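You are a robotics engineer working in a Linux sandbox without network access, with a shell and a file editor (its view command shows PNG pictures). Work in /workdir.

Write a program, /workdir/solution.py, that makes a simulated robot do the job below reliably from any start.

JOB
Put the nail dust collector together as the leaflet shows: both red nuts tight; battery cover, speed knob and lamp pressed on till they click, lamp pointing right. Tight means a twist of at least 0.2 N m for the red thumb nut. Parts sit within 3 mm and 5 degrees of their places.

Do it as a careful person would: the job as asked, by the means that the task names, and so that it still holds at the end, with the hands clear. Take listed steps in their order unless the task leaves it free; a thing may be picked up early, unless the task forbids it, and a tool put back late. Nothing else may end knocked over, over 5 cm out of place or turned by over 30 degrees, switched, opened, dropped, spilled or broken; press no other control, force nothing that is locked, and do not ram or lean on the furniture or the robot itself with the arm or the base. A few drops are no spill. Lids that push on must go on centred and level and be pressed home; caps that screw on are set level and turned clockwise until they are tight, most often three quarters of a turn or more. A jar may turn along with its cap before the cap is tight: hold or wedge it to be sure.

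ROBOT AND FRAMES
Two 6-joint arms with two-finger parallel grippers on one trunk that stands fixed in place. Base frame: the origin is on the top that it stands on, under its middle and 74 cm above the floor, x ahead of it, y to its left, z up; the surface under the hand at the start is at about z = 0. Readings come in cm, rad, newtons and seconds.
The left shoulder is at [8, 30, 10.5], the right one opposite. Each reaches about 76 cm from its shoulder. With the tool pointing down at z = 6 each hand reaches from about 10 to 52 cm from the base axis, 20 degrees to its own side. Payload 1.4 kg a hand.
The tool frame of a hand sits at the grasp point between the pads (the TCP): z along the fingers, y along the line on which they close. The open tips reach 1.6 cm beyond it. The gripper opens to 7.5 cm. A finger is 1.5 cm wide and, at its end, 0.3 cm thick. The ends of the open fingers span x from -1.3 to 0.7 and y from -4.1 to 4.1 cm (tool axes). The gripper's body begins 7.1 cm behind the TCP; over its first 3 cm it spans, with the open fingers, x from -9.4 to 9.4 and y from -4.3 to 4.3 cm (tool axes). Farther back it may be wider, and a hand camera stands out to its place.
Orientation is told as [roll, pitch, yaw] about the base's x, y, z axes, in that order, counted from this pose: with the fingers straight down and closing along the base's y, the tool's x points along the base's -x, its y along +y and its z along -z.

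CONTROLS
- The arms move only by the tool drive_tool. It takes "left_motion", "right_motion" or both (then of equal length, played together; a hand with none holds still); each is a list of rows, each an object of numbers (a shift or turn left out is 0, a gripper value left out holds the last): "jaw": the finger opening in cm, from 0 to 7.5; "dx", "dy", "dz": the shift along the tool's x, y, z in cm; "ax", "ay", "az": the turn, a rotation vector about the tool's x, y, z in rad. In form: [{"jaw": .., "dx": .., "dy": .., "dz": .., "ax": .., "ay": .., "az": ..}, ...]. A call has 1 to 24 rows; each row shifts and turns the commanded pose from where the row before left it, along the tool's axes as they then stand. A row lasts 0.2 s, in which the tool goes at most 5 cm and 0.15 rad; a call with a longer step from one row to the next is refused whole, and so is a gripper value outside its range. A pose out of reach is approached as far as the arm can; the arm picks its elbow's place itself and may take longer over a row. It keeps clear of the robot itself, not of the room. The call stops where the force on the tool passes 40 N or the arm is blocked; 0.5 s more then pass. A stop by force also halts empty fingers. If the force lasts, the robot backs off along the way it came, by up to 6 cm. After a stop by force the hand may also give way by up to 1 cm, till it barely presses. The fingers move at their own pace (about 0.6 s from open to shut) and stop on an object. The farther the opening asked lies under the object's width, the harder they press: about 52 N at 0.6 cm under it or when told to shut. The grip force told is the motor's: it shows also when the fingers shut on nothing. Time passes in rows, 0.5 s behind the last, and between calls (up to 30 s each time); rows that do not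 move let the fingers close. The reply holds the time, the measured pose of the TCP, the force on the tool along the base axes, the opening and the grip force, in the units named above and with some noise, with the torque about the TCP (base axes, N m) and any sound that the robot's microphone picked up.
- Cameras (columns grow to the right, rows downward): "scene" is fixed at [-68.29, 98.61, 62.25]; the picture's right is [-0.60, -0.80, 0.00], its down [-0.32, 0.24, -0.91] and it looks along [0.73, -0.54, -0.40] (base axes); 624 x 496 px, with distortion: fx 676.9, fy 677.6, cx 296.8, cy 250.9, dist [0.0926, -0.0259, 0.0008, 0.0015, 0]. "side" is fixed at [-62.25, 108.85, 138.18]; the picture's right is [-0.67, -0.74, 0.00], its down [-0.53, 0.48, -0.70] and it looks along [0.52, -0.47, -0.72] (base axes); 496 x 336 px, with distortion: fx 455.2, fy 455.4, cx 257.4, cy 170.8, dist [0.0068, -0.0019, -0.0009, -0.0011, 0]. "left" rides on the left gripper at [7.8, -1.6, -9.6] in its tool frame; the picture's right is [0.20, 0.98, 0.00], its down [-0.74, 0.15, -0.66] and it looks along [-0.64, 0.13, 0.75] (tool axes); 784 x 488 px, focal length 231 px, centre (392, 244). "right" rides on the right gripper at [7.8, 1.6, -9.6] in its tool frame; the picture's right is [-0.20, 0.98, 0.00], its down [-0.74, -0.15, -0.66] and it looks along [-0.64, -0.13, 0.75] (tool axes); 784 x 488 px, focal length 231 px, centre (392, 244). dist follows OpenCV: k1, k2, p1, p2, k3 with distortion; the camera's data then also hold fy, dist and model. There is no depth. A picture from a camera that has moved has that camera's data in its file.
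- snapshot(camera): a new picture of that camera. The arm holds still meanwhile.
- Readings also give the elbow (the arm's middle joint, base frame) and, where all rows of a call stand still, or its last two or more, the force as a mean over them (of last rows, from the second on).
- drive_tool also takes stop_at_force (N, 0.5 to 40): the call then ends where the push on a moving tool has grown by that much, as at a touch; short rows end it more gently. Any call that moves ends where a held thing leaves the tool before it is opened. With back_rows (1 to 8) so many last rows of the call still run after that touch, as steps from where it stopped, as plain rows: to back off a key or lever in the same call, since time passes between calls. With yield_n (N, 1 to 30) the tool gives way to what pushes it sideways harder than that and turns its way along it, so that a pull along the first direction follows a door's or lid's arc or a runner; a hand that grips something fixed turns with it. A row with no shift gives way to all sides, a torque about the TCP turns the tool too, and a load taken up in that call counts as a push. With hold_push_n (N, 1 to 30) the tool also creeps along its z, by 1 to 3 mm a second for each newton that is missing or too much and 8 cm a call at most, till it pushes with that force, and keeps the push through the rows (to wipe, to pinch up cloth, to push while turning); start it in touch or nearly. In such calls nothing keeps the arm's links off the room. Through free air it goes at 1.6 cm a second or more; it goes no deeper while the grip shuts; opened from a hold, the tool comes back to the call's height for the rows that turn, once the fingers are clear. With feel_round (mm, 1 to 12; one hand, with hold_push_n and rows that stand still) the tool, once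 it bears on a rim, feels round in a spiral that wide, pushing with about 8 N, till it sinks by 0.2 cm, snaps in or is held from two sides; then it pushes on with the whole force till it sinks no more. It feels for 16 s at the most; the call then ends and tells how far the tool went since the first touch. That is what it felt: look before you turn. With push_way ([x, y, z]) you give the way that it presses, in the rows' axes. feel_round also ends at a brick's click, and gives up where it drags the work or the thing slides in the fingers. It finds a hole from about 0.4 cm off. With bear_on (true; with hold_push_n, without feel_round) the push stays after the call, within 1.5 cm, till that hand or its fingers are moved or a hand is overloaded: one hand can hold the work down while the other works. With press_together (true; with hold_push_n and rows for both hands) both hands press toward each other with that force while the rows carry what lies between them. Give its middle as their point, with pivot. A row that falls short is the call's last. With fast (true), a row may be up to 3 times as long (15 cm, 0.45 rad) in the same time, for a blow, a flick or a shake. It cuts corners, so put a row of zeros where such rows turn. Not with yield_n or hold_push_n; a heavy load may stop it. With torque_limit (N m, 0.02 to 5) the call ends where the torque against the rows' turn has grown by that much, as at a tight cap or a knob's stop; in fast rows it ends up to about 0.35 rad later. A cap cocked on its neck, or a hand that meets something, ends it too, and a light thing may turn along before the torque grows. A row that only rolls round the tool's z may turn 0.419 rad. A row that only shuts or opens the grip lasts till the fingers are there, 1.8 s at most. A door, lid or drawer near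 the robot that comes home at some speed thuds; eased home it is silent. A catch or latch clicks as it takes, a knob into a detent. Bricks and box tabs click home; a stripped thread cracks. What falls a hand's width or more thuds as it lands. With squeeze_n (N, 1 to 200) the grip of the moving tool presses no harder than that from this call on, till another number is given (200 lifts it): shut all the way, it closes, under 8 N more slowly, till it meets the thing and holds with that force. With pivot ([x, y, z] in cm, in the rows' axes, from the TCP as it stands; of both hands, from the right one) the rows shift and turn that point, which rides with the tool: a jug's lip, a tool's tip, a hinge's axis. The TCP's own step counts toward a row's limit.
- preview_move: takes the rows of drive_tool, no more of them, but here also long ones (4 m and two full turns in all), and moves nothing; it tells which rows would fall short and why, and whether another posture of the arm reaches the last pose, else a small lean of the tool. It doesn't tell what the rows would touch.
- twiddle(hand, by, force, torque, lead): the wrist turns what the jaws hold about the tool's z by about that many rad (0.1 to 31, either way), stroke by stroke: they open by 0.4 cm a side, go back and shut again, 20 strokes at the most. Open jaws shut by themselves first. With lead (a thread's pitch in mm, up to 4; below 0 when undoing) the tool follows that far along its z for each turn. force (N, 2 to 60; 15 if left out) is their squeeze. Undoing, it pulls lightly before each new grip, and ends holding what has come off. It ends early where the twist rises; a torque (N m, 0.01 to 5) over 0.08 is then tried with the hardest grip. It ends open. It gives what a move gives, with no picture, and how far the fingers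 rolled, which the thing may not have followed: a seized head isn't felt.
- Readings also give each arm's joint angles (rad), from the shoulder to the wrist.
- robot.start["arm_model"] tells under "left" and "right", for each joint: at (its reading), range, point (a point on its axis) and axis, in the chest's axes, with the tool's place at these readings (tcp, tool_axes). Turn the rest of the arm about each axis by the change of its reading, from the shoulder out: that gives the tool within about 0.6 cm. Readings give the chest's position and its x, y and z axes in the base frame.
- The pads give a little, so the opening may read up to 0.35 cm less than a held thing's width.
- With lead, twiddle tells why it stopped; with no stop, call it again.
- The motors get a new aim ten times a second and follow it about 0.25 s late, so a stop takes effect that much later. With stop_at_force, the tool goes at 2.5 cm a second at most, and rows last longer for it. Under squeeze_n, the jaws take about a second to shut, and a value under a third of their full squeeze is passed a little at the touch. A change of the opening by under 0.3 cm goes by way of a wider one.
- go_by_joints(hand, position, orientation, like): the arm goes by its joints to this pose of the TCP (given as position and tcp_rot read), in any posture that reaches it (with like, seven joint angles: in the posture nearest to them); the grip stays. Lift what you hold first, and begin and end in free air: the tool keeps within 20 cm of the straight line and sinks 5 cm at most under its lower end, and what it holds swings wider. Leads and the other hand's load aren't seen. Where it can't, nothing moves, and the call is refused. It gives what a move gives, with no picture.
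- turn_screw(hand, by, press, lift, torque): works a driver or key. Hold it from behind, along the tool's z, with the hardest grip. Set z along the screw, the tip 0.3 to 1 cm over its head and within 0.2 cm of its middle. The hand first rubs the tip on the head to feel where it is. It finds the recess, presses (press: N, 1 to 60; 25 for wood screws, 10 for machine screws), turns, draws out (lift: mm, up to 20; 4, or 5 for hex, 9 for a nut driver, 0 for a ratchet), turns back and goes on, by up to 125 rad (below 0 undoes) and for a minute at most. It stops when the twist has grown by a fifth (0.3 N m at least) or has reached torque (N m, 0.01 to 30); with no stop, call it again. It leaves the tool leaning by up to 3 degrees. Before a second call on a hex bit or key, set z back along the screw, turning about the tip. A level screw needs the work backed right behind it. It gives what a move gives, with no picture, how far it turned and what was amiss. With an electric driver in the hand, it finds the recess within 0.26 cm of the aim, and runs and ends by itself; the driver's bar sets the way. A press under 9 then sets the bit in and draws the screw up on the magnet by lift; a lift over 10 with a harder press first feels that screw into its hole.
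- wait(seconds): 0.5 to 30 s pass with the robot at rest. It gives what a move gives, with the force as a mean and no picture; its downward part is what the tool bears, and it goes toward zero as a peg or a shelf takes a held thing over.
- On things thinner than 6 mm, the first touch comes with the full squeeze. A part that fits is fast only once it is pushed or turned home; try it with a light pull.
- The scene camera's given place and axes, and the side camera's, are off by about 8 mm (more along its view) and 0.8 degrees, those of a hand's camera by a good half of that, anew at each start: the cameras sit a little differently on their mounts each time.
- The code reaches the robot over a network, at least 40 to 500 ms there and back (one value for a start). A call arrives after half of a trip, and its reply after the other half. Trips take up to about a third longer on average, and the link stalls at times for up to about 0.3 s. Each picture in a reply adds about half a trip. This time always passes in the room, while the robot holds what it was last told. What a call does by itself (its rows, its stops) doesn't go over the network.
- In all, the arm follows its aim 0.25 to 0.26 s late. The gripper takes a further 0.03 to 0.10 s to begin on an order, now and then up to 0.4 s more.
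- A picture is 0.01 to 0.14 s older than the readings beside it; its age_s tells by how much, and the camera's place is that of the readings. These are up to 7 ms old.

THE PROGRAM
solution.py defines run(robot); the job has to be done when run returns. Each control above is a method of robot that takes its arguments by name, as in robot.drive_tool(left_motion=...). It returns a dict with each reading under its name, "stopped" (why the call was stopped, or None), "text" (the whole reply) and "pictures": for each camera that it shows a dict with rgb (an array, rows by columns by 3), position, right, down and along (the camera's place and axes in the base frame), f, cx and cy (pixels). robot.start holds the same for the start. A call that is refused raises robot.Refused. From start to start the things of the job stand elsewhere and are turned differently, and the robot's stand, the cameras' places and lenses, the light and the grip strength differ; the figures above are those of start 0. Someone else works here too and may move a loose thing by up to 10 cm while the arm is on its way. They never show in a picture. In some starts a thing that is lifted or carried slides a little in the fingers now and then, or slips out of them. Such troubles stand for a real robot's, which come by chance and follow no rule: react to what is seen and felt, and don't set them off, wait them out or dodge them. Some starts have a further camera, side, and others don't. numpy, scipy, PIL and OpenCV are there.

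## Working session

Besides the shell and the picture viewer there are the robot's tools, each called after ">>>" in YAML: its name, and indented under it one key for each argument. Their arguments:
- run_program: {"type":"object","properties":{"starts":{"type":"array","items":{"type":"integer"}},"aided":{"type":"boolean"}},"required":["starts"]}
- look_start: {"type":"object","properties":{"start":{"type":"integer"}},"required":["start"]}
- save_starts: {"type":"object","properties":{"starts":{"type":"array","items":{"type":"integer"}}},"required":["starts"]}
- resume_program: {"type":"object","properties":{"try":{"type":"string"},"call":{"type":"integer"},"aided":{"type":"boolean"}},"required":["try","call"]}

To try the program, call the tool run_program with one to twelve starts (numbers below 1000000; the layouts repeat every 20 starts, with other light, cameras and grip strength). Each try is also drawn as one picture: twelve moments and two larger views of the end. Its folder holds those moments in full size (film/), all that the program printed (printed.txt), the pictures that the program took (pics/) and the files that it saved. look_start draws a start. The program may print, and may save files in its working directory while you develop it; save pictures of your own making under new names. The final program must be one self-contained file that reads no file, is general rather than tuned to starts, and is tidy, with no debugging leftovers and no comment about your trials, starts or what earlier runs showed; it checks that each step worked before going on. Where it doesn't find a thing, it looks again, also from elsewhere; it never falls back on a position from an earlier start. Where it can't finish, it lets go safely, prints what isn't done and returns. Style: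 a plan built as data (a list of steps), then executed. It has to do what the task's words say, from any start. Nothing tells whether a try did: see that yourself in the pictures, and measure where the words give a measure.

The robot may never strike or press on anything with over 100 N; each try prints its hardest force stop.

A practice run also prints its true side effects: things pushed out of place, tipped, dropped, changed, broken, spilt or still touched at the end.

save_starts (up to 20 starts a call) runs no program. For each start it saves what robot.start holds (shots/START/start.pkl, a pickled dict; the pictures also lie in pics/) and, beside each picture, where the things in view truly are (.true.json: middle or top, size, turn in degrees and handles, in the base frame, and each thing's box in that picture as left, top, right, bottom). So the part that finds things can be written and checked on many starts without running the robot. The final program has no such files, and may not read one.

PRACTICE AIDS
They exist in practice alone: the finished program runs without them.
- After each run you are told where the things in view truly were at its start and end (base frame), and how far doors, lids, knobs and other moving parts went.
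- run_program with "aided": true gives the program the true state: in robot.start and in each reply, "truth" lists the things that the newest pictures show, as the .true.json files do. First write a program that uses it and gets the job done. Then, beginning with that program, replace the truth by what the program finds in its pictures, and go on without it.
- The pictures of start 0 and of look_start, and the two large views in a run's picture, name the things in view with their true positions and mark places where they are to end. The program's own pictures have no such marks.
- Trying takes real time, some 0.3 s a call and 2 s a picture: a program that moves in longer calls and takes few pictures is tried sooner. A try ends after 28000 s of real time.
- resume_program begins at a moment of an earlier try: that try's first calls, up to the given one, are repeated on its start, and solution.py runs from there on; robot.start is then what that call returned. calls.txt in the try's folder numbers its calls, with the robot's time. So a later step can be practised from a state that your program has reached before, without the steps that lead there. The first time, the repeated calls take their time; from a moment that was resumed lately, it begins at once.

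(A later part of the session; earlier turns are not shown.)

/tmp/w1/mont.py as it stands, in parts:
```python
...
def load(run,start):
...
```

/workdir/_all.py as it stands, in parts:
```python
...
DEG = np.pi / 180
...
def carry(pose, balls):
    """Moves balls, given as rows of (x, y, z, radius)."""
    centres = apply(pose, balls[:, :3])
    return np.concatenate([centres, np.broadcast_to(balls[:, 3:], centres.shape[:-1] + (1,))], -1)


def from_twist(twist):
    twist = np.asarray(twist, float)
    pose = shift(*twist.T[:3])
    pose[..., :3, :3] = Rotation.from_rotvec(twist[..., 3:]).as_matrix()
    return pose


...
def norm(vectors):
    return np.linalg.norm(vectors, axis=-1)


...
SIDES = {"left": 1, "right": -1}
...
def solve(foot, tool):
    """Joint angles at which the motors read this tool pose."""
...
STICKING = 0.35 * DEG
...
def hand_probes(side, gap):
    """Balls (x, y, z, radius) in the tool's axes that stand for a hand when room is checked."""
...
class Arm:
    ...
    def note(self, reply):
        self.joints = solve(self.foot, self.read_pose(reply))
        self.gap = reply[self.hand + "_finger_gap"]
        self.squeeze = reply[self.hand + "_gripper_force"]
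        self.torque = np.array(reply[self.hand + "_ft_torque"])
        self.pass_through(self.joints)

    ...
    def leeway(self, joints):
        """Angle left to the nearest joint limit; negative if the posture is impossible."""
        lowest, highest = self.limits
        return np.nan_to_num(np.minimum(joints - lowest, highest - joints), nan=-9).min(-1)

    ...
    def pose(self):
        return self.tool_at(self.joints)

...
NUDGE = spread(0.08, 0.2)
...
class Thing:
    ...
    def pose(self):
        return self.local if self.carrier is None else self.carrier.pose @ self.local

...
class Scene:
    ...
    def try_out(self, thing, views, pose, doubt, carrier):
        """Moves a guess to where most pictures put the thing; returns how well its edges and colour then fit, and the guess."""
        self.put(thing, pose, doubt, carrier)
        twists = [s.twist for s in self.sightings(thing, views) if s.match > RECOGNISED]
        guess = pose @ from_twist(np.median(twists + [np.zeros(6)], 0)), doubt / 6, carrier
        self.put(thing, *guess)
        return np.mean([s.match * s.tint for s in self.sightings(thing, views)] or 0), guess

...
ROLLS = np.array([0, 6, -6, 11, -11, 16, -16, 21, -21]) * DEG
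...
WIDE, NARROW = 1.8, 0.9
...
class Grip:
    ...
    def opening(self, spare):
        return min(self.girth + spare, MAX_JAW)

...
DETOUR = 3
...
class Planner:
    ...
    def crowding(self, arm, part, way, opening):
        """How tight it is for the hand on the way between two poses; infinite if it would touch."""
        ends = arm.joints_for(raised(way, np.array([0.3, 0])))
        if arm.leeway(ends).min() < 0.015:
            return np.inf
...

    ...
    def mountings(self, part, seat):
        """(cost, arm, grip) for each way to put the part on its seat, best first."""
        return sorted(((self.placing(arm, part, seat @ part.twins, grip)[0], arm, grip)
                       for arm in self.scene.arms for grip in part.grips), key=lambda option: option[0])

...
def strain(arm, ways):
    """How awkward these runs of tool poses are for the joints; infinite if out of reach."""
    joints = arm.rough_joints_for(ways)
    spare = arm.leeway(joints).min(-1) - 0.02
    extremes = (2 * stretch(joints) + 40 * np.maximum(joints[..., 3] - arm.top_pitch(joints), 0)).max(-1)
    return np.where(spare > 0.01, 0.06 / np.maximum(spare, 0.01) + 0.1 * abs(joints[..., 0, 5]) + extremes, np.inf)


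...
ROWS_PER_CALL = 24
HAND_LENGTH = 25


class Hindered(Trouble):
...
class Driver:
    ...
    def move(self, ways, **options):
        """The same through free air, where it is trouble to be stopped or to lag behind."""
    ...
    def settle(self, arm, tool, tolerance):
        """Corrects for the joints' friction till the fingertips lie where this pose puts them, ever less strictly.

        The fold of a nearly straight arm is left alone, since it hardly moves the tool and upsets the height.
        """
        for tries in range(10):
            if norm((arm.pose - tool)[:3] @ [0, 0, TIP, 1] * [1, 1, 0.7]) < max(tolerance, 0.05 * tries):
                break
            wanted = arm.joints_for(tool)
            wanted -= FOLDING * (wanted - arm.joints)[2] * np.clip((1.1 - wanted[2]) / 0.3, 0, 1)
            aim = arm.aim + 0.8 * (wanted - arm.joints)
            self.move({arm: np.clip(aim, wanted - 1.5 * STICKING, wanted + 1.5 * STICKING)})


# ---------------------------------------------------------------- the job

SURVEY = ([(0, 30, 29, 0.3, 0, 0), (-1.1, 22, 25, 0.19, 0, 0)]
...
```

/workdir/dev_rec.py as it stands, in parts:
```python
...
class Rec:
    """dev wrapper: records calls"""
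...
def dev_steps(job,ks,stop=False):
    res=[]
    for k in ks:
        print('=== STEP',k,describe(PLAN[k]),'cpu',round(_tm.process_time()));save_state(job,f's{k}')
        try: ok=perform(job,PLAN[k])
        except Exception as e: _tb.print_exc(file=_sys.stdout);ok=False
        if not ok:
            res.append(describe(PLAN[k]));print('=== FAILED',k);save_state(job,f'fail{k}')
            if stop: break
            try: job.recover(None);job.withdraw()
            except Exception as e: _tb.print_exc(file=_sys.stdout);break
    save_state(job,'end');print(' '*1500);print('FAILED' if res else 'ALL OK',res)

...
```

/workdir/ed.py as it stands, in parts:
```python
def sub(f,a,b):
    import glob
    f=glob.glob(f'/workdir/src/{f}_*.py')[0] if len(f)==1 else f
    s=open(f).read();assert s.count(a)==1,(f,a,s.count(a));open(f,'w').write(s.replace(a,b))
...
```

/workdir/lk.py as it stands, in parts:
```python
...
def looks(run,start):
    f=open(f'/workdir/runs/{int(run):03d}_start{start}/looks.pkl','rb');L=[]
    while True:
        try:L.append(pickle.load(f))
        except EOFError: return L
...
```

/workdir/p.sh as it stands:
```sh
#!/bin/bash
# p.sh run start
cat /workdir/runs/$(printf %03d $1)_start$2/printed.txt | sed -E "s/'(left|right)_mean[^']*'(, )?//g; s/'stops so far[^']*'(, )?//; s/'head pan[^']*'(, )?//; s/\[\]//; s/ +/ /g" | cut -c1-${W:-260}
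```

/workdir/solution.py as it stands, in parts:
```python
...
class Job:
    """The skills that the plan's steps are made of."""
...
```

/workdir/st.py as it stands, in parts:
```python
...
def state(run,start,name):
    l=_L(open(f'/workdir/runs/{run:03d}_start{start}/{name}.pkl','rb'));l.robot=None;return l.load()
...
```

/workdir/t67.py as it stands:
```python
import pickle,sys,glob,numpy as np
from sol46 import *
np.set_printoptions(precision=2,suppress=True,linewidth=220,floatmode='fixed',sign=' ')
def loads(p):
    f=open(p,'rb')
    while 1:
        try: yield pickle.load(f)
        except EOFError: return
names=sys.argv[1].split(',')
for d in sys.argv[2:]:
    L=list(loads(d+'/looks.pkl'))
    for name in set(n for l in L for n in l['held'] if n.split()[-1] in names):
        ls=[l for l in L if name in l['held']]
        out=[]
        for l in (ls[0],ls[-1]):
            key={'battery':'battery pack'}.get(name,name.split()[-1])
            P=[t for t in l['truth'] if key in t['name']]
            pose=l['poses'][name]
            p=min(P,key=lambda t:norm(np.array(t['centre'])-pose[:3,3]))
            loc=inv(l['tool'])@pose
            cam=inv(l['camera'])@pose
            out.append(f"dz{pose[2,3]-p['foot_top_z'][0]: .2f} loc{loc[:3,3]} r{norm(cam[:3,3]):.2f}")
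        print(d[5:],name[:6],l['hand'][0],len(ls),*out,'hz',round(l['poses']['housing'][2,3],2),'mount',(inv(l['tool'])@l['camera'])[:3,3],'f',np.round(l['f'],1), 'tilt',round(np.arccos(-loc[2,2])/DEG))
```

View /workdir/v/a.png

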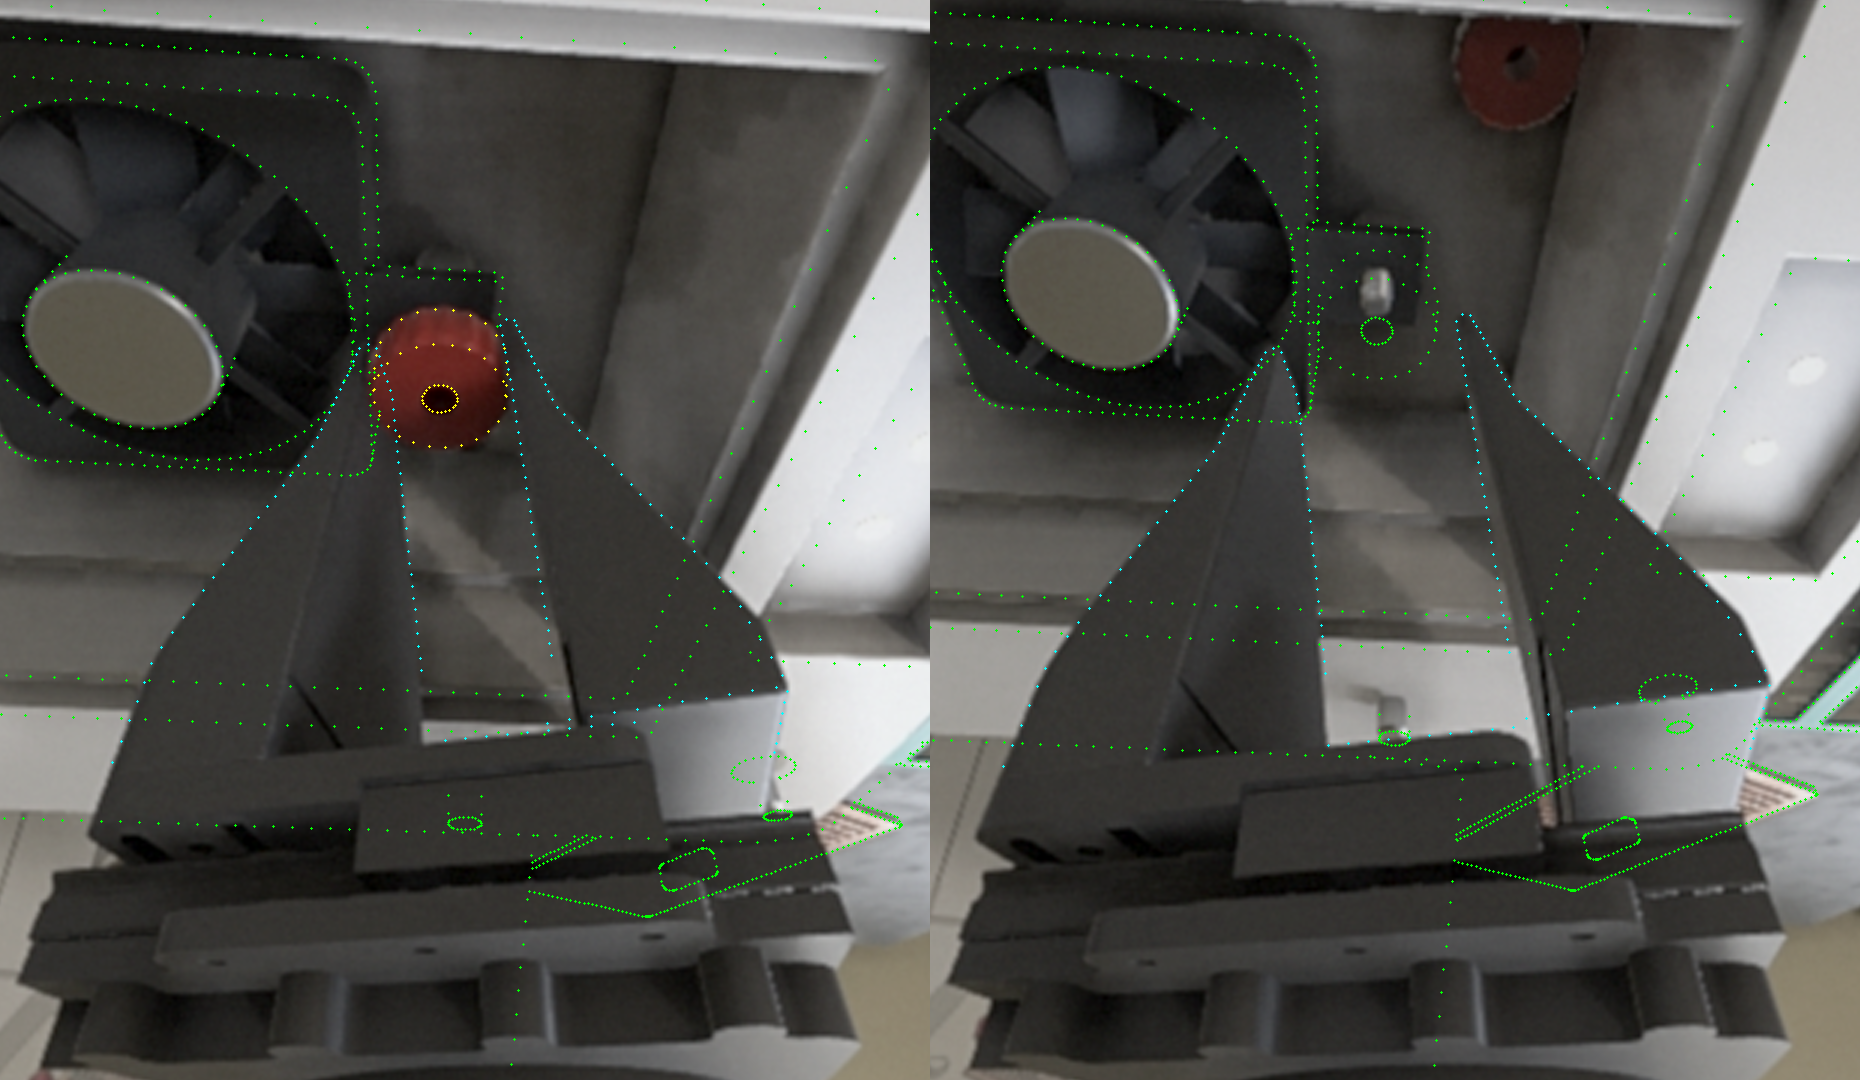

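```bash
cd /workdir && sed -n '/def try_out/,/def observe/p' sol34.py; sed -n '/    def survey/,/    def look(/p' sol34.py; for d in runs/047_start*; do grep FOUND $d/printed.txt | head -13 | sed -E 's/ +/ /g; s/FOUND \[[^]]*\]//' | awk '{printf "%s | ", $0}' | sed -E 's/T\[[^|]*//g;s/False//g'; echo; done; cat src/g_finder.py
```

```text
    def survey(self):
        self.driver.move({arm: posture(arm.aim[0], 34, 29, 0.35, *arm.aim[4:]) for arm in self.arms})
        views = []
        for stop in SURVEY:
            self.driver.move({arm: posture(*stop) for arm in self.arms}, still=1)
            views += [self.driver.picture(arm) for arm in self.arms]
        for arm in self.arms:
            calibrate_mount([view for view in views if view.arm is arm])
        self.scene.calibrate(views)
        for things in ([self.housing], [self.leaflet], self.parts.values()):
            self.find(things, views)
        self.planner.footholds += [thing.pose[Y, 3] for thing in self.scene.known()]
        self.driver.move({arm: arm.parked for arm in self.arms})

    def find(self, things, views, area=TABLE):
        """Places each thing where it fits the pictures best: on the table, where it was last, or on its seat."""
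        aside = [other for other in self.scene.things if other in things or other.carrier in things]
        chart = Chart(views, [(other.shape, other.pose) for other in self.scene.known(aside)], area)
        for thing in things:
            thing.found, rated = False, []
            flat = FLAT + (thing is self.leaflet) * spread([2, 0, 0], 0)
            free = (pose for pose in chart.candidates(thing.shape, thing.period)
                    if self.planner.room_at(apply(pose, thing.shape.spots), self.scene.carried(thing)).min() > 0)
            guesses = [(pose, flat, None) for pose in itertools.islice(free, 3)]
            if thing.carrier is self.housing:
                guesses += [(thing.pose, LOOSE, self.housing), (self.nearest_seat(thing), SEATED, self.housing)]
            for guess in guesses:
                self.scene.put(thing, *guess)
                rated.append(self.scene.rate(thing, views) * (1.1 if guess[1] is SEATED else 1))
            if guesses:
                self.scene.put(thing, *guesses[np.argmax(rated)])
            thing.found = max(rated, default=0) > 0.3
        for view in views:
            self.scene.observe(view, self.scene.known())

    def look(self, arm, *wanted):
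 > housing  [ 26.40 -17.83 0.26]   |  > leaflet  [ 61.62 -19.86 0.16]   |  > filter  [ 30.99 12.24 0.00]  |  > grille  [ 57.15 12.78 0.06]  |  > fan  [ 21.95 -43.92 0.14]  |  > battery cover  [ 39.30 -59.23 0.18]  |  > battery  [ 21.40 -67.40 -0.01]  |  > brush  [ 52.26 -65.40 0.00]  |  > wrist rest  [ 56.91 -54.85 -0.02]  |  > speed knob  [ 7.40 -47.40 0.00]  |  > first nut  [ 47.80 -25.44 0.01]  |  > second nut  [ 31.25 -54.85 -0.02]  |  > lamp  [ 24.18 -59.55 0.00]  | 
 > housing  [ 31.01 -20.61 0.24]   |  > leaflet  [ 62.58 -17.88 -0.02]   |  > filter  [ 20.75 11.15 0.01]  |  > grille  [ 43.84 12.78 0.00]  |  > fan  [ 13.28 -48.56 0.07]  |  > battery cover  [ 36.27 -47.18 0.12]  |  > battery  [ 8.69 -63.20 -0.03]  |  > brush  [ 47.73 -15.11 -0.01]  |  > wrist rest  [ 55.97 -48.62 -0.11]  |  > speed knob  [ 22.09 -43.68 0.02]  |  > first nut  [ 28.92 -61.54 -0.01]  |  > second nut  [ 16.59 -31.45 0.02]  |  > lamp  [ 53.23 -61.27 -0.00]  | 
 > housing  [ 35.26 20.36 0.15]   |  > leaflet  [ 61.42 21.58 0.00]   |  > filter  [ 9.33 52.63 0.01]  |  > grille  [43.75 56.30 -0.09]  |  > fan  [13.36 -7.00 0.08]  |  > battery cover  [ 39.44 -19.34 0.00]  |  > battery  [ 28.28 -27.58 -0.01]  |  > brush  [59.67 -4.25 0.01]  |  > wrist rest  [ 49.33 -11.38 -0.04]  |  > speed knob  [33.80 -5.80 0.00]  |  > first nut  [ 11.46 -19.24 0.00]  |  > second nut  [ 19.77 22.57 0.00]  |  > lamp  [ 53.51 -26.38 -0.05]  | 
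# ---------------------------------------------------------------- finding things

WALL = 72
TABLE = ((1, -85), (WALL + 2, 75))


class Chart:
    """Pictures laid over one another on level planes, where a thing's outline and colour can be sought."""

    CELL = 0.4

    def __init__(self, views, bodies, area=TABLE):
        self.views = [(view, inv(view.camera)) for view in views]
        self.bodies, self.layers, self.shares = bodies, {}, {}
        self.grid = np.stack(np.meshgrid(*[np.arange(*ends, self.CELL) for ends in zip(*area)], [0], indexing="ij"),
                             -1)[:, :, 0].astype(np.float32)

    def share(self, z):
        """How much each picture counts at each cell, by how well it shows it."""
        level = 3 * (z // 3) + 2.9
        if level not in self.shares:
            coarse = cv2.resize(self.grid, None, fx=0.25, fy=0.25) + [0, 0, level]
            weights = []
            for view, into in self.views:
                points = apply(into, coarse.reshape(-1, 3))
                sharpness = max(inv(into)[Z, 3] - level, 0) / np.maximum(norm(points), 25) ** 3
                weights.append((sharpness * ~view.hides(points, self.bodies)).reshape(coarse.shape[:2]))
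            self.shares[level] = np.float32(weights / (np.sum(weights, 0) + 4e-5))
        return self.shares[level]

    def layer(self, z, colour=None):
        """Edge directions at this height, or the likeness to a colour."""
        if (z, colour) not in self.layers:
            total = np.zeros(self.grid.shape[:2] + (1 if colour else 2,), np.float32)
            for (view, into), share in zip(self.views, self.share(z)):
                pixels = view.project(cv2.transform(self.grid, (into @ shift(z=z))[:3]))
                found = (likeness(colour, sample(view.rgb, pixels), view.table_tone)[..., None] if colour
                         else edge_field(sample(view.tones(), pixels), 0.8, 0.04))
                total += found * cv2.resize(share, total.shape[1::-1])[..., None]
            self.layers[z, colour] = total
        return self.layers[z, colour]

    def stamp(self, images, points, weights):
        """Weighted mean of the images, each read at its point's offset from every cell."""
        total = np.zeros(self.grid.shape[:2], np.float32)
        for image, cells, weight in zip(images, np.round(points[:, :2] / self.CELL).astype(int), weights / sum(weights)):
            source, target = (tuple(slice(max(s * c, 0), max(n + min(s * c, 0), 0)) for c, n in zip(cells, total.shape))
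                              for s in (1, -1))
            total[target] += np.float32(weight) * image[source]
        return total

    def candidates(self, shape, stance, period):
        """Yields poses for a shape that rests on the table in this stance, best first."""
        index = shape.facing(apply(inv(stance), [[0, 0, 1000]])[0])
        index = index[abs(shape.tangents[index] @ stance[Z, :3]) < 0.5]
        index = np.random.default_rng(0).choice(index, 100, p=shape.weights[index] / shape.weights[index].sum())
        heights = [np.round(apply(stance, points)[:, Z] * 2) / 2 for points in (shape.points[index], shape.spots)]
        bearings = np.arange(12) * np.pi / 6
        edges = {z: np.maximum(np.tensordot(np.float32([np.cos(bearings), np.sin(bearings)]), self.layer(z), (0, 2)), 0)
                 for z in set(heights[0])}
        tints = [self.layer(z, shape.colour)[..., 0] for z in heights[1]]
        best, best_yaw = np.zeros((2,) + self.grid.shape[:2])
        for yaw in np.arange(0, period + 1e-6, 0.7 / norm(apply(stance, shape.points)[:, :2]).max()):
            pose = turn(Z, yaw) @ stance
            dx, dy, _ = pose[:3, :3] @ shape.tangents[index].T
            ways = np.round(np.arctan2(-dy, dx) * 12 / np.pi).astype(int) % 12
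            score = self.stamp([edges[z][way] for z, way in zip(heights[0], ways)], apply(pose, shape.points[index]),
                               np.ones(len(index)))
            score *= self.stamp(tints, apply(pose, shape.spots), np.ones(len(tints)))
            best_yaw[score > best] = yaw
            best = np.maximum(best, score)
        while best.max() > 0.03:
            cell = np.unravel_index(best.argmax(), best.shape)
            yield shift(*self.grid[cell]) @ turn(Z, best_yaw[cell]) @ stance
            best[norm(self.grid - self.grid[cell]) < 2] = 0
```

```bash
cd /workdir && ls runs | sed 's/_.*//' | uniq -c | tail -22 | tr '\n' ' '; python t67.py nut runs/033_start* runs/031_start* | awk '{print $1,$2,$0}' | sed -E 's/^([^ ]+ [^ ]+).*(dz[ -][0-9.]+) loc.*(hz [-0-9.]+).*/\1 \2 \3/' | tr '\n' ';'
```

```text
      1 026       1 027      12 028       2 029      12 030      12 031       1 032      12 033      12 034      12 035       1 036       1 037       6 038       1 039       1 040      12 041       1 042       2 043       1 044       1 045      12 046       3 047 033_start56 second dz-0.09 hz -0.05;033_start56 first dz-0.05 hz -0.03;033_start65 second dz-0.05 hz -0.05;033_start65 first dz-0.05 hz -0.05;033_start72 second dz-0.19 hz -0.04;033_start72 first dz 0.02 hz -0.03;033_start78 second dz-0.04 hz -0.03;033_start78 first dz-0.04 hz -0.03;033_start80 second dz-0.08 hz -0.04;033_start80 first dz-0.07 hz -0.03;033_start82 second dz-0.04 hz -0.03;033_start82 first dz-0.01 hz -0.03;033_start84 second dz-0.15 hz -0.02;033_start84 first dz-0.08 hz -0.04;033_start87 second dz-0.11 hz -0.05;033_start87 first dz-0.06 hz -0.04;033_start90 second dz-0.13 hz -0.05;033_start90 first dz-0.20 hz -0.04;033_start93 second dz-0.02 hz -0.06;033_start93 first dz-0.17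 hz -0.06;033_start97 second dz-0.09 hz -0.05;033_start97 first dz-0.06 hz -0.05;033_start99 second dz-0.07 hz -0.07;033_start99 first dz-0.11 hz -0.05;031_start61 second dz 0.00 hz -0.05;031_start61 first dz-0.10 hz -0.04;031_start63 second dz-0.02 hz -0.05;031_start63 first dz-0.01 hz -0.05;031_start65 second dz-0.03 hz -0.09;031_start65 first dz-0.19 hz -0.05;031_start66 second dz-0.24 hz -0.05;031_start66 first dz-0.15 hz -0.04;031_start68 second dz-0.05 hz -0.05;031_start68 first dz-0.05 hz -0.05;031_start69 second dz 0.05 hz -0.04;031_start69 first dz-0.05 hz -0.03;031_start71 second dz-0.02 hz -0.05;031_start71 first dz 0.16 hz -0.03;031_start72 second dz-0.11 hz -0.04;031_start72 first dz 0.01 hz -0.03;031_start74 second dz-0.06 hz -0.06;031_start74 first dz-0.09 hz -0.05;031_start75 second dz 0.02 hz -0.05;031_start75 first dz-0.12 hz -0.03;031_start76 second dz-0.22 hz -0.06;031_start76 first dz-0.06 hz -0.04;031_start78 second dz 0.03 hz -0.02;031_start78 first dz-0.02 hz -0.02;
```

```bash
cd /workdir && cat ed.py; cat > e17.py <<'E'
from ed import *
sub('f','''        """Moves a guess to where most pictures put the thing; returns how well its edges and colour then fit, and the guess."""
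''','''        """Moves a guess, as far as its doubt allows, to where most pictures put the thing.

        Returns how well its edges and colour then fit, and the guess.
        """
''')
sub('f','''        guess = pose @ from_twist(np.median(twists + [np.zeros(6)], 0)), doubt / 6, carrier
''','''        twist = doubt @ np.linalg.solve(doubt + NUDGE, np.median(twists + [np.zeros(6)], 0))
        guess = pose @ from_twist(twist), doubt / 6, carrier
''')
E
python e17.py; sed -n 1,150p src/i_planner.py; cat st.py t59.py all7.sh
```

```text
def sub(f,a,b):
    import glob
    f=glob.glob(f'/workdir/src/{f}_*.py')[0] if len(f)==1 else f
    s=open(f).read();assert s.count(a)==1,(f,a,s.count(a));open(f,'w').write(s.replace(a,b))
def cut(f,a,b,new):
    import glob
    f=glob.glob(f'/workdir/src/{f}_*.py')[0] if len(f)==1 else f
    s=open(f).read();i=s.index(a);j=s.index(b,i+1) if b else len(s);open(f,'w').write(s[:i]+new+s[j:])
# ---------------------------------------------------------------- planning

CRUISE = 14
DETOUR = 3
SMALL = 2.5  # A leaning hand's camera tells the distance of a part under this radius poorly.
LEVERS = np.array([40, 30, 25, 10, 15, 12])


def raised(pose, height):
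    return shift(z=height) @ pose


class Planner:
    """Chooses grips, places and routes that the arms can reach without touching anything."""

    def __init__(self, scene):
        self.scene = scene
        self.footholds = [arm.foot[Y, 3] for arm in scene.arms]

    def room_at(self, points, but=(), limit=3):
        """Distance from each point to the mast and the known things, up to the limit."""
        flat = points.reshape(-1, 3)
        gaps = MAST.distance(flat, limit)
        for thing in self.scene.known(but):
            gaps = np.minimum(gaps, thing.shape.distance(apply(inv(thing.pose), flat), limit))
        return gaps.reshape(points.shape[:-1])

    def room(self, arm, joints, gap, but=(), loads=(), height_weight=1):
        """For each posture, the least distance from the arm and its loads to anything else, the other arm being parked."""
        other, probes = self.scene.other(arm), hand_probes(SIDES[arm.hand], gap)
        outlines = [np.pad(apply(load.local, load.shape.outline), ((0, 0), (0, 1))) for load in loads]
        hand = carry(arm.model(joints, 0), np.vstack([probes, *outlines]))
        gaps = [ball_gap(hand, arm.balls(joints, (0, 1))) + 0.8, self.robots_room(arm, joints, probes)]
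        for balls in (hand, arm.balls(joints, (1, 2, 3, 5))):
            free = np.minimum(self.room_at(balls[..., :3], [*but, *loads], balls[..., 3].max() + 3), WALL - balls[..., X])
            gaps += [np.minimum(free - balls[..., 3], height_weight * (balls[..., Z] - balls[..., 3])).min(-1),
                     ball_gap(balls, other.balls(other.parked, LINK_BALLS))]
        return np.min(gaps, 0)

    def robots_room(self, arm, joints, probes):
        """The room left till the robot halts the arm to keep it off itself, or till it is where it was halted before."""
        other, hand = self.scene.other(arm), carry(arm.motor_pose(joints), probes)
        whole = np.concatenate([hand, arm.balls(joints, (2, 3, 5), True)], -2)
        return np.min([ball_gap(hand, FEET), ball_gap(hand, arm.balls(joints, (0, 1), True)),
                       ball_gap(whole, other.balls(other.parked, LINK_BALLS, True)) - 2.2,
                       norm((joints[:, None] - arm.blocked) * LEVERS).min(-1, initial=np.inf) - 3], 0)

    def route(self, arm, goal):
        """Postures from the arm's aim to the goal, raised and drawn in as needed, and a pace for each."""
        loads = self.scene.carried(arm)
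        ends = np.array([arm.aim, goal])
        if arm.leeway(goal) < 0:
            raise Trouble("a pose is out of the %s arm's reach" % arm.hand)
        least = np.minimum(self.room(arm, ends, arm.gap, loads=loads) - 0.15, 0.25)

        def room(joints):
            gaps = np.full(joints.shape[:-1], -np.inf)
            possible = arm.leeway(joints) > min(0.01, arm.leeway(ends).min() - 1e-3)
            if possible.any():
                gaps[possible] = np.concatenate([self.room(arm, some, arm.gap, loads=loads)
                                                 for some in batches(joints[possible])])
            return gaps

        def needed(joints):
            return (least + 0.16 * abs(joints[:, None] - ends) @ LEVERS).min(1, initial=1.3)

        line = between(*ends, 2.5)
        for ups, backs in ((12, 1), (14, 6)):
            grid = withdrawn(line[:, None, None], 1.8 * np.arange(ups)[:, None], 3.0 * np.arange(backs), arm.top_pitch)
            gaps = room(grid)
            tolls = 0.3 * np.maximum(CRUISE - arm.motor_pose(grid)[..., Z, 3], 0) + np.maximum(3 - gaps, 0)
            cells = cheapest_way(gaps > needed(line)[:, None, None], tolls)
            if cells is not None:
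                return grid[cells], np.clip(gaps[cells] / 3, 0.35, 1)
        way = random_way(ends, lambda joints: room(joints) > needed(joints))
        return way, np.full(len(way), 0.4)

    def crowding(self, arm, part, way, opening):
        """How tight it is for the hand on the way between two poses; infinite if it would touch."""
        ends = arm.joints_for(raised(way, np.array([0.3, 0])))
        if arm.leeway(ends).min() < 0.015:
            return np.inf
        room = self.room(arm, np.linspace(*ends, 3), opening, [part], height_weight=3).min()
        return 0.4 / max(room - 0.15, 0.06) + 30 * max(0.2 - room, 0) if room > -0.4 else np.inf

    def best_way(self, arm, part, ways, opening, tolls=0, bound=np.inf):
        """The least cost under the bound among these pairs of tool poses, and which pair has it."""
        strains, best = strain(arm, ways) + tolls, (np.inf, 0)
        for k in np.argsort(strains, None):
            if strains.flat[k] + 0.2 >= min(best[0], bound):
                break
            index = np.unravel_index(k, strains.shape)
            best = min(best, (strains[index] + self.crowding(arm, part, ways[index], opening), k))
        return best[0], np.unravel_index(best[1], strains.shape)

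    def placing(self, arm, part, poses, grip):
        """The cost of putting the part at the best of these poses with this grip, and that pose."""
        ways = grip.ways(arm, poses)
        tolls = strain(arm, raised(ways[:, :1], part.travel + HOVER)) / 2 + grip.toll
        if part.shape.radius < SMALL:
            tolls += 25 * max(grip.tilt - 0.22, 0)
        cost, index = self.best_way(arm, part, ways, grip.opening(NARROW), tolls)
        return cost, poses[index]

    def mountings(self, part, seat):
        """(cost, arm, grip) for each way to put the part on its seat, best first."""
        return sorted(((self.placing(arm, part, seat @ part.twins, grip)[0], arm, grip)
                       for arm in self.scene.arms for grip in part.grips), key=lambda option: option[0])

    def picking(self, part, pose, options):
        """The best of these (toll, arm, grip) for a part at this pose: cost, arm, the grip as it then lies, and roll."""
        best = np.inf, None, None, 0
        rolls = ROLLS[:1] if isinstance(part.carrier, Thing) or part.fallen else ROLLS
        for toll, arm, grip in options:
            ways, tolls = grip.ways(arm, pose @ part.twins[:, None], rolls), toll + grip.toll + 12 * abs(rolls)
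            cost, (t, r) = self.best_way(arm, part, ways, grip.opening(WIDE), tolls, best[0])
            if cost < best[0]:
                best = cost, arm, grip.turned(part.twins[t]), rolls[r]
        return best

    def resting_place(self, arm, part, mountings):
        """A free place for the held part, from where it can be taken with a grip that suits its seat.

        The table is trusted only as far to either side as things have stood on it.
        """
        poses = shift(*lattice(np.arange(16, 50, 3.0), np.arange(-42, 43, 3.0)).T)[:, None] @ turn(Z, np.arange(12) * np.pi / 6)
        outlines = apply(poses, part.shape.outline)
        borne = (outlines[..., Y] > min(self.footholds)) & (outlines[..., Y] < max(self.footholds))
        room = (self.room_at(outlines, [part], 7) * borne).min(-1)
        costs = strain(arm, part.grip.ways(arm, poses)) + np.where(room > 1.5, 6 / np.maximum(room, 1), np.inf)
        poses, costs = poses[costs < np.inf], costs[costs < np.inf]
        onward = [toll + strain(other, grip.ways(other, poses[:, None] @ part.twins[::len(part.twins) // 6 + 1])).min(1)
                  for toll, other, grip in mountings[:5]]
        best = np.inf, None
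        for k in np.argsort(costs + np.min(onward, 0).clip(0, 20))[:30]:
            cost = costs[k] + self.placing(arm, part, poses[[k]], part.grip)[0]
            cost += min(self.picking(part, poses[k], mountings[:5])[0], 20)
            if cost < best[0]:
                best = cost, poses[k]
        if best[1] is None:
            raise Trouble("there is no place to put the %s down" % part.name)
        return best[1]

    def stroke(self, arm, part, axis):
        """The longest run of angles, in clockwise order, through which the hand can swing round a part on this axis."""
        grip = part.grips[0]
        x, y, _ = apply(inv(axis), arm.foot[None, :3, 3])[0]
        angles = np.arctan2(-y, -x) - np.arange(-23, 24) * 6 * DEG
        joints = [arm.joints_for(raised(tools, 0.3)) for tools in np.swapaxes(grip.ways(arm, axis @ turn(Z, angles)), 0, 1)]
        free = arm.leeway(np.array(joints)).min(0) > 0.04
import glob,pickle,sys,os
_src=''.join(open(f).read() for f in sorted(glob.glob('/workdir/src/*.py')))+open('/workdir/dev_rec.py').read()
open('/workdir/_st.py','w').write(_src)
exec(compile(_src,'/workdir/_st.py','exec'))
def state(run,start,name):
    l=_L(open(f'/workdir/runs/{run:03d}_start{start}/{name}.pkl','rb'));l.robot=None;return l.load()
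def stream(run,s):
    f=open(f'/workdir/runs/{run:03d}_start{s}/log.pkl','rb');L=[]
    while True:
        try:L.append(pickle.load(f))
        except EOFError: return L
import os
os.environ['OPENBLAS_NUM_THREADS']='1'
exec(open('st.py').read())
import time
KEY={'housing':'housing','unit':'fan','filter':'filter','grille':'grille','pack':'battery','brush':'brush','rest':'rest','nut':'nut','cover':'cover','knob':'knob','lamp':'lamp','leaflet':'leaflet'}
class Fake:
    class Refused(Exception):pass
    def __init__(s,run,st):
        s.f=open(f'/workdir/runs/{run:03d}_start{st}/log.pkl','rb');s.start=pickle.load(s.f);s.T={}
    def nxt(s,name):
        n,k,o=pickle.load(s.f);assert n==name,(n,name)
        for t in o.get('truth') or []:
            k=KEY.get(t['name'].split()[-1])
            if k: s.T[k,tuple(np.round(t['centre'][:2])) if k=='nut' else 0]=shift(*t['centre'][:2],t['foot_top_z'][0])@turn(Z,t['yaw']*DEG)@shift(-1.65*(k=='lamp'))
        return o
    def drive_tool(s,**k):return s.nxt('drive_tool')
    def snapshot(s,**k):return s.nxt('snapshot')
if __name__=='__main__':
  for a in sys.argv[1:]:
    run,st=map(int,a.split(':'));R=Fake(run,st);job=Job(R);F={}
    DEV=lambda job,part,*a:F.__setitem__(part.name,a[1])
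    t=time.time()
    try: job.survey()
    except Exception as e: print('ERR',repr(e))
    out=[]
    for th in job.scene.things:
        k=th.name.split()[-1];c=[P for (kk,_),P in R.T.items() if kk==k]
        d=min([norm((P-th.pose)[:2,3]) for P in c] or [-1]) if th.found else 99
        f=sorted(F.get(th.name,[0]))[::-1]
        out.append(f"{k[:3]} {d:.1f}/{f[0]:.2f}"+(f"({f[1]:.2f})" if len(f)>1 and f[1]>.25 and k!='nut' else '')+('!!' if d>1.8 else ''))
    print(a,round(time.time()-t),' '.join(out),flush=True)
export OMP_NUM_THREADS=1 OPENBLAS_NUM_THREADS=1
python t7.py 0 1 2 3 4 5 6 7 8 9 > /tmp/a.txt 2>&1 &
sleep 1; python t7.py 10 11 12 13 14 15 16 17 18 19 > /tmp/b.txt 2>&1; wait; cat /tmp/a.txt /tmp/b.txt
```

```bash
cd /workdir && cat > t69.py <<'E'
exec(open('st.py').read())
job=state(47,153,'s4');part=job.parts['second nut'];P=job.planner
m=P.mountings(part,job.housing.pose@part.seat)
detour=m[0][0]+DETOUR
res=[]
for cost,arm,grip in m:
    ways=grip.ways(arm,part.pose@part.twins[:,None],ROLLS);st=strain(arm,ways)+min(cost,detour)+grip.toll+12*abs(ROLLS)
    for idx in zip(*np.nonzero(st<np.inf)):
        c=P.crowding(arm,part,ways[idx],grip.opening(WIDE))
        if c<np.inf:
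            pr=hand_probes(SIDES[arm.hand],grip.opening(WIDE));h=carry(ways[idx][0],pr);k=(h[:,2]-h[:,3]).argmin()
            res.append((st[idx]+c,c,arm.hand,round(grip.tilt/DEG),idx[0]*15,round(ROLLS[idx[1]]/DEG),np.sort((h[:,2]-h[:,3])[pr[:,2]<0])[0],pr[k]))
for r in sorted(res,key=lambda r:r[0])[:14]: print(*[round(x,2) if isinstance(x,float) else x for x in r])
import pickle
f=open('runs/047_start153/looks.pkl','rb')
while 1:
    l=pickle.load(f)
    if l['n']==104: break
pr=hand_probes(-1,4.25);h=carry(l['tool'],pr);o=np.argsort(h[:,2]-h[:,3])[:8]
print(np.c_[pr[o],h[o]])
print(l['tool'][:3,3],l['poses']['second nut'][:3,3])
E
python t69.py; for r in "41 133" "33 93"; do W=200 bash p.sh $r | sed -n '/nut PICK right 3/,/squeeze_n/p' | grep -v look| head -12; done
```

```text
19.6 10.41 right 39 285 -16 -0.18 [-9.00 -4.56 -5.35  0.00]
20.62 11.69 right 32 285 -16 0.96 [-0.80 -2.42  1.60  0.00]
20.99 12.35 right 24 285 -16 1.2 [-0.80 -2.42  1.60  0.00]
22.39 14.78 right 24 285 -11 1.34 [-0.80 -2.42  1.60  0.00]
23.61 15.4 right 39 255 11 0.15 [-9.00  4.56 -5.35  0.00]
24.72 16.56 right 39 285 -11 0.15 [-9.00 -4.56 -5.35  0.00]
24.97 18.4 right 16 285 -11 1.58 [-0.80 -2.42  1.60  0.00]
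25.1 18.24 right 32 270 -6 1.21 [-0.80 -2.42  1.60  0.00]
26.29 19.18 right 39 270 -6 0.44 [-0.80 -2.42  1.60  0.00]
27.45 19.56 right 32 285 -11 1.09 [-0.80 -2.42  1.60  0.00]
29.4 20.7 right 34 60 -11 1.74 [ 0.48 -2.42  1.60  0.00]
30.81 20.83 right 32 300 -21 0.63 [-0.80 -2.42  1.60  0.00]
[[ -9.00  -4.53  -5.35   0.00  13.50 -43.21   0.52   0.00]
 [ -0.80  -2.38   1.60   0.00  14.69 -32.32   0.89   0.00]
 [ -7.90  -4.29  -4.93   0.00  13.55 -42.09   0.94   0.00]
 [ -0.80  -2.12   1.60   0.00  14.94 -32.30   0.94   0.00]
 [ -9.00  -2.12  -5.35   0.00  15.84 -43.01   1.03   0.00]
 [ -1.47  -2.43   0.69   0.00  14.68 -33.42   1.14   0.00]
 [ -9.00  -4.90  -6.30   0.00  13.03 -43.86   1.15   0.00]
 [ -1.47  -2.12   0.69   0.00  14.98 -33.39   1.21   0.00]]
[ 16.68 -32.56   3.10] [ 16.67 -31.55   0.02]
 > first nut PICK right 32 -16 2.52 T[ 17.14 -12.13] z-3.30 yaw-51 tilt0
 #73 t133.3 r [ 18.09 -36.04 12.98] F [0.4, 0.1, 0.7] [-0.04, 0.03, -0.05] g 4.48 0.1 
 #74 t134.5 r [ 18.16 -35.98 13.01] F [-0.5, -0.1, -0.9] [-0.02, 0.01, -0.02] g 4.37 0.1 
 #76 t138.0 r [ 16.18 -32.52 4.80] F [-1.2, -0.7, 0.4] [0.05, -0.01, 0.05] g 4.37 0.1 
 #78 t139.9 r [ 16.12 -32.54 2.55] F [-0.3, 0.5, 1.8] [0.04, 0.07, -0.03] g 4.37 0.0 
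 #80 t141.3 r [ 16.07 -32.48 2.48] F [-0.1, 0.6, 0.5] [0.04, 0.04, -0.02] g 4.37 0.1 
 #81 t142.0 r [ 16.02 -32.52 2.39] F [2.2, -2.0, -0.6] [0.0, -0.02, -0.03] g 4.37 0.1 
 #82 t143.5 r [ 15.97 -32.47 2.39] F [-0.1, 0.2, 2.0] [-0.06, -0.01, 0.01] g 2.58 56.0 {'squeeze_n': 200} 
```

```bash
cd /workdir && cat > t70.py <<'E'
import re,sys,glob,numpy as np
pre=[]
for d in sys.argv[1:]:
    step=None;last=None;tag=''
    for l in open(d+'/printed.txt'):
        if l.startswith('=== STEP'): step=l.split(' cpu')[0][9:]
        m=re.match(r'\s+#(\d+) t\S+ (.) \[.*?\] F (\[.*?\]) (\[.*?\]) g (\S+) (\S+)(.*)',l)
        if m:
            F=np.linalg.norm(eval(m[3]))
            if "'squeeze_n': 200" in l and last and last[1]<3: pre.append((last[0],d[5:],step,m[1]))
            if F>22: print(d[5:],step,m[1],round(F),'held' if float(m[6])>5 else 'OPEN')
            last=F,float(m[6])
f=np.array([p[0] for p in pre]);print(len(f),np.percentile(f,[50,90,99,99.7]))
for p in sorted(pre)[-12:]: print(round(p[0]),*p[1:])
E
python t70.py runs/041_start* runs/033_start* runs/031_start* | awk '{printf "%s; ",$0}'
```

```text
041_start137 9 press on battery cover 539 23 held; 031_start78 12 press on lamp 564 38 OPEN; 1838 [ 2.2124644   5.19066243 10.33269734 12.0194652 ]; 12 031_start74 7 place grille 401; 12 033_start56 11 place wrist rest 583; 12 041_start141 9 press on battery cover 547; 12 031_start65 4 place second nut 491; 12 041_start133 11 place wrist rest 540; 12 031_start75 11 place wrist rest 615; 12 031_start71 8 place battery 479; 12 031_start61 9 press on battery cover 512; 12 033_start93 12 press on lamp 598; 12 041_start127 7 place grille 482; 13 041_start144 2 place first nut 112; 13 033_start82 11 place wrist rest 551; 
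```

```bash
cd /workdir && cat > e18.py <<'E'
from ed import *
sub('d','''        self.torque = np.array(reply[self.hand + "_ft_torque"])
''','''        self.force, self.torque = (np.array(reply[self.hand + key]) for key in ("_force", "_ft_torque"))
''')
sub('j','''HAND_LENGTH = 25
''','''HAND_LENGTH = 25
BEARING = 17  # Newtons; a reading over this is more than the joints' friction.
''')
sub('j','''        The fold of a nearly straight arm is left alone, since it hardly moves the tool and upsets the height.
        """
        for tries in range(10):
''','''        The fold of a nearly straight arm is left alone, since it hardly moves the tool and upsets the height.
        A hand that comes to bear on something relaxes and stays there.
        """
        for tries in range(10):
''')
sub('j','''            self.move({arm: np.clip(aim, wanted - 1.5 * STICKING, wanted + 1.5 * STICKING)})
''','''            self.move({arm: np.clip(aim, wanted - 1.5 * STICKING, wanted + 1.5 * STICKING)})
            if arm.force[Z] > BEARING:
                self.move({arm: arm.joints})
                break
''')
sub('i','''        if arm.leeway(ends).min() < 0.015:
            return np.inf
        room =''','''        probes = hand_probes(SIDES[arm.hand], opening)
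        behind_tips = carry(way[0], probes[probes[:, Z] < -2])
        if arm.leeway(ends).min() < 0.015 or (behind_tips[:, Z] - behind_tips[:, 3]).min() < 0.3:
            return np.inf
        room =''')
E
python e18.py; sed -i 's|out.append(f"{k\[:3\]} {d:.1f}/{f\[0\]:.2f}"|out.append(f"{k[:3]} {d:.1f}/{f[0]:.2f}"+(f" z{th.pose[2,3]:.2f}" if k=="housing" or abs(th.pose[2,3])>.03 else "")|' t59.py; nproc; (python t59.py 47:150 47:153 47:157 41:138 > /tmp/c.txt &) ; python t59.py 41:143 41:131 41:141 41:133; cat /tmp/c.txt
```

```text
2
41:143 64 hou 0.2/0.78 z-0.01(0.78) lea 0.4/0.82(0.82) fil 0.4/0.67(0.67) gri 0.6/0.62(0.62) fan 0.1/0.58(0.44) cov 0.1/0.83(0.83) bat 0.1/0.75(0.75) bru 0.1/0.72(0.72) res 0.2/0.83(0.83) kno 0.1/0.77(0.75) nut 0.1/0.76 nut 0.1/0.73 lam 0.2/0.79(0.32)
41:131 60 hou 0.2/0.66 z-0.00(0.66) lea 0.3/0.67 z0.03(0.63) fil 0.1/0.69(0.69) gri 0.2/0.52 fan 0.4/0.59(0.45) cov 0.4/0.89(0.89) bat 0.5/0.76(0.76) bru 0.4/0.76 res 0.4/0.89(0.89) kno 0.3/0.83 nut 0.3/0.80 nut 0.5/0.74 lam 0.5/0.75(0.26)
41:141 64 hou 0.1/0.71 z-0.00(0.71) lea 0.3/0.77 z0.04(0.77) fil 0.4/0.72(0.72) gri 0.4/0.59(0.58) fan 0.1/0.61(0.61) cov 0.2/0.88(0.88) bat 0.2/0.80(0.78) bru 0.2/0.69(0.69) res 0.2/0.86(0.86) kno 0.0/0.67 nut 0.2/0.69 nut 0.2/0.45 lam 0.2/0.69(0.26)
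41:133 57 hou 0.2/0.68 z-0.01(0.68) lea 0.2/0.79(0.79) fil 0.3/0.61(0.61) gri 0.1/0.63 fan 0.5/0.54(0.31) cov 0.4/0.83(0.83) bat 0.6/0.86(0.85) bru 0.1/0.65 res 0.4/0.72(0.72) kno 0.4/0.72 nut 0.5/0.73 nut 0.3/0.58 lam 0.4/0.60
47:150 64 hou 0.1/0.70 z-0.00(0.70) lea 0.4/0.83(0.82) fil 0.3/0.69(0.68) gri 0.4/0.38(0.26) fan 0.4/0.44(0.44) cov 0.4/0.71(0.71) bat 0.5/0.67(0.67) bru 0.4/0.61(0.26) res 0.5/0.74(0.74) kno 0.4/0.75 nut 0.3/0.76 nut 0.4/0.71 lam 0.5/0.66
47:153 63 hou 0.2/0.78 z-0.00(0.78) lea 0.2/0.76(0.76) fil 0.2/0.71(0.71) gri 0.1/0.61(0.30) fan 0.5/0.51 cov 0.5/0.79(0.79) bat 0.6/0.73(0.73) bru 0.2/0.63 res 0.5/0.76(0.76) kno 0.5/0.67 nut 0.6/0.67 nut 0.4/0.63 lam 0.6/0.64
47:157 64 hou 0.2/0.72 z-0.00(0.72) lea 0.3/0.79(0.77) fil 0.5/0.75(0.58) gri 0.4/0.57(0.57) fan 0.1/0.60(0.45) cov 0.2/0.93(0.93) bat 0.3/0.84(0.84) bru 0.3/0.61(0.60) res 0.3/0.90(0.90) kno 0.1/0.73 nut 0.2/0.78 nut 0.1/0.74 lam 0.3/0.69
```

```bash
cd /workdir && ERR=1 bash all7.sh > /tmp/all.txt; grep -c . /tmp/all.txt; grep '!!' /tmp/all.txt | cut -c1-400; head -3 /tmp/all.txt | cut -c1-400
```

```text
40
  zero [array([ 1.17, -2.75,  0.08]), array([ 1.26,  1.74, -3.00])]
0 34 fan l0 0.8|nut r0~l0 1.1 S120|nut r0~l0 1.1 S126|fil l0 0.9|gri l21L 1.6|bat l14 2.0|cov r0~l0 1.6 P0|kno l0 1.5 P0|res r39 2.5|lam r21w-0 1.6 P0|bru l28 1.7
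  zero [array([ 1.17, -2.75,  0.08]), array([-2.50, -0.61,  0.42])]
```

```bash
cd /workdir && sed -i "s/print(' '\*1500);//" dev_rec.py && cat > x18.py <<'E'

def run(robot):
    import contextlib
    R=Rec(robot);job=Job(R)
    global ATTEMPTS
    ATTEMPTS=3
    with open('log.txt','w') as f, contextlib.redirect_stdout(f): dev_steps(job,[0,1,2,4],stop=True)
    print(open('log.txt').read().split('\n')[-2])
E
cat src/*.py dev_rec.py x18.py > solution.py
```

```text
(no output)
```

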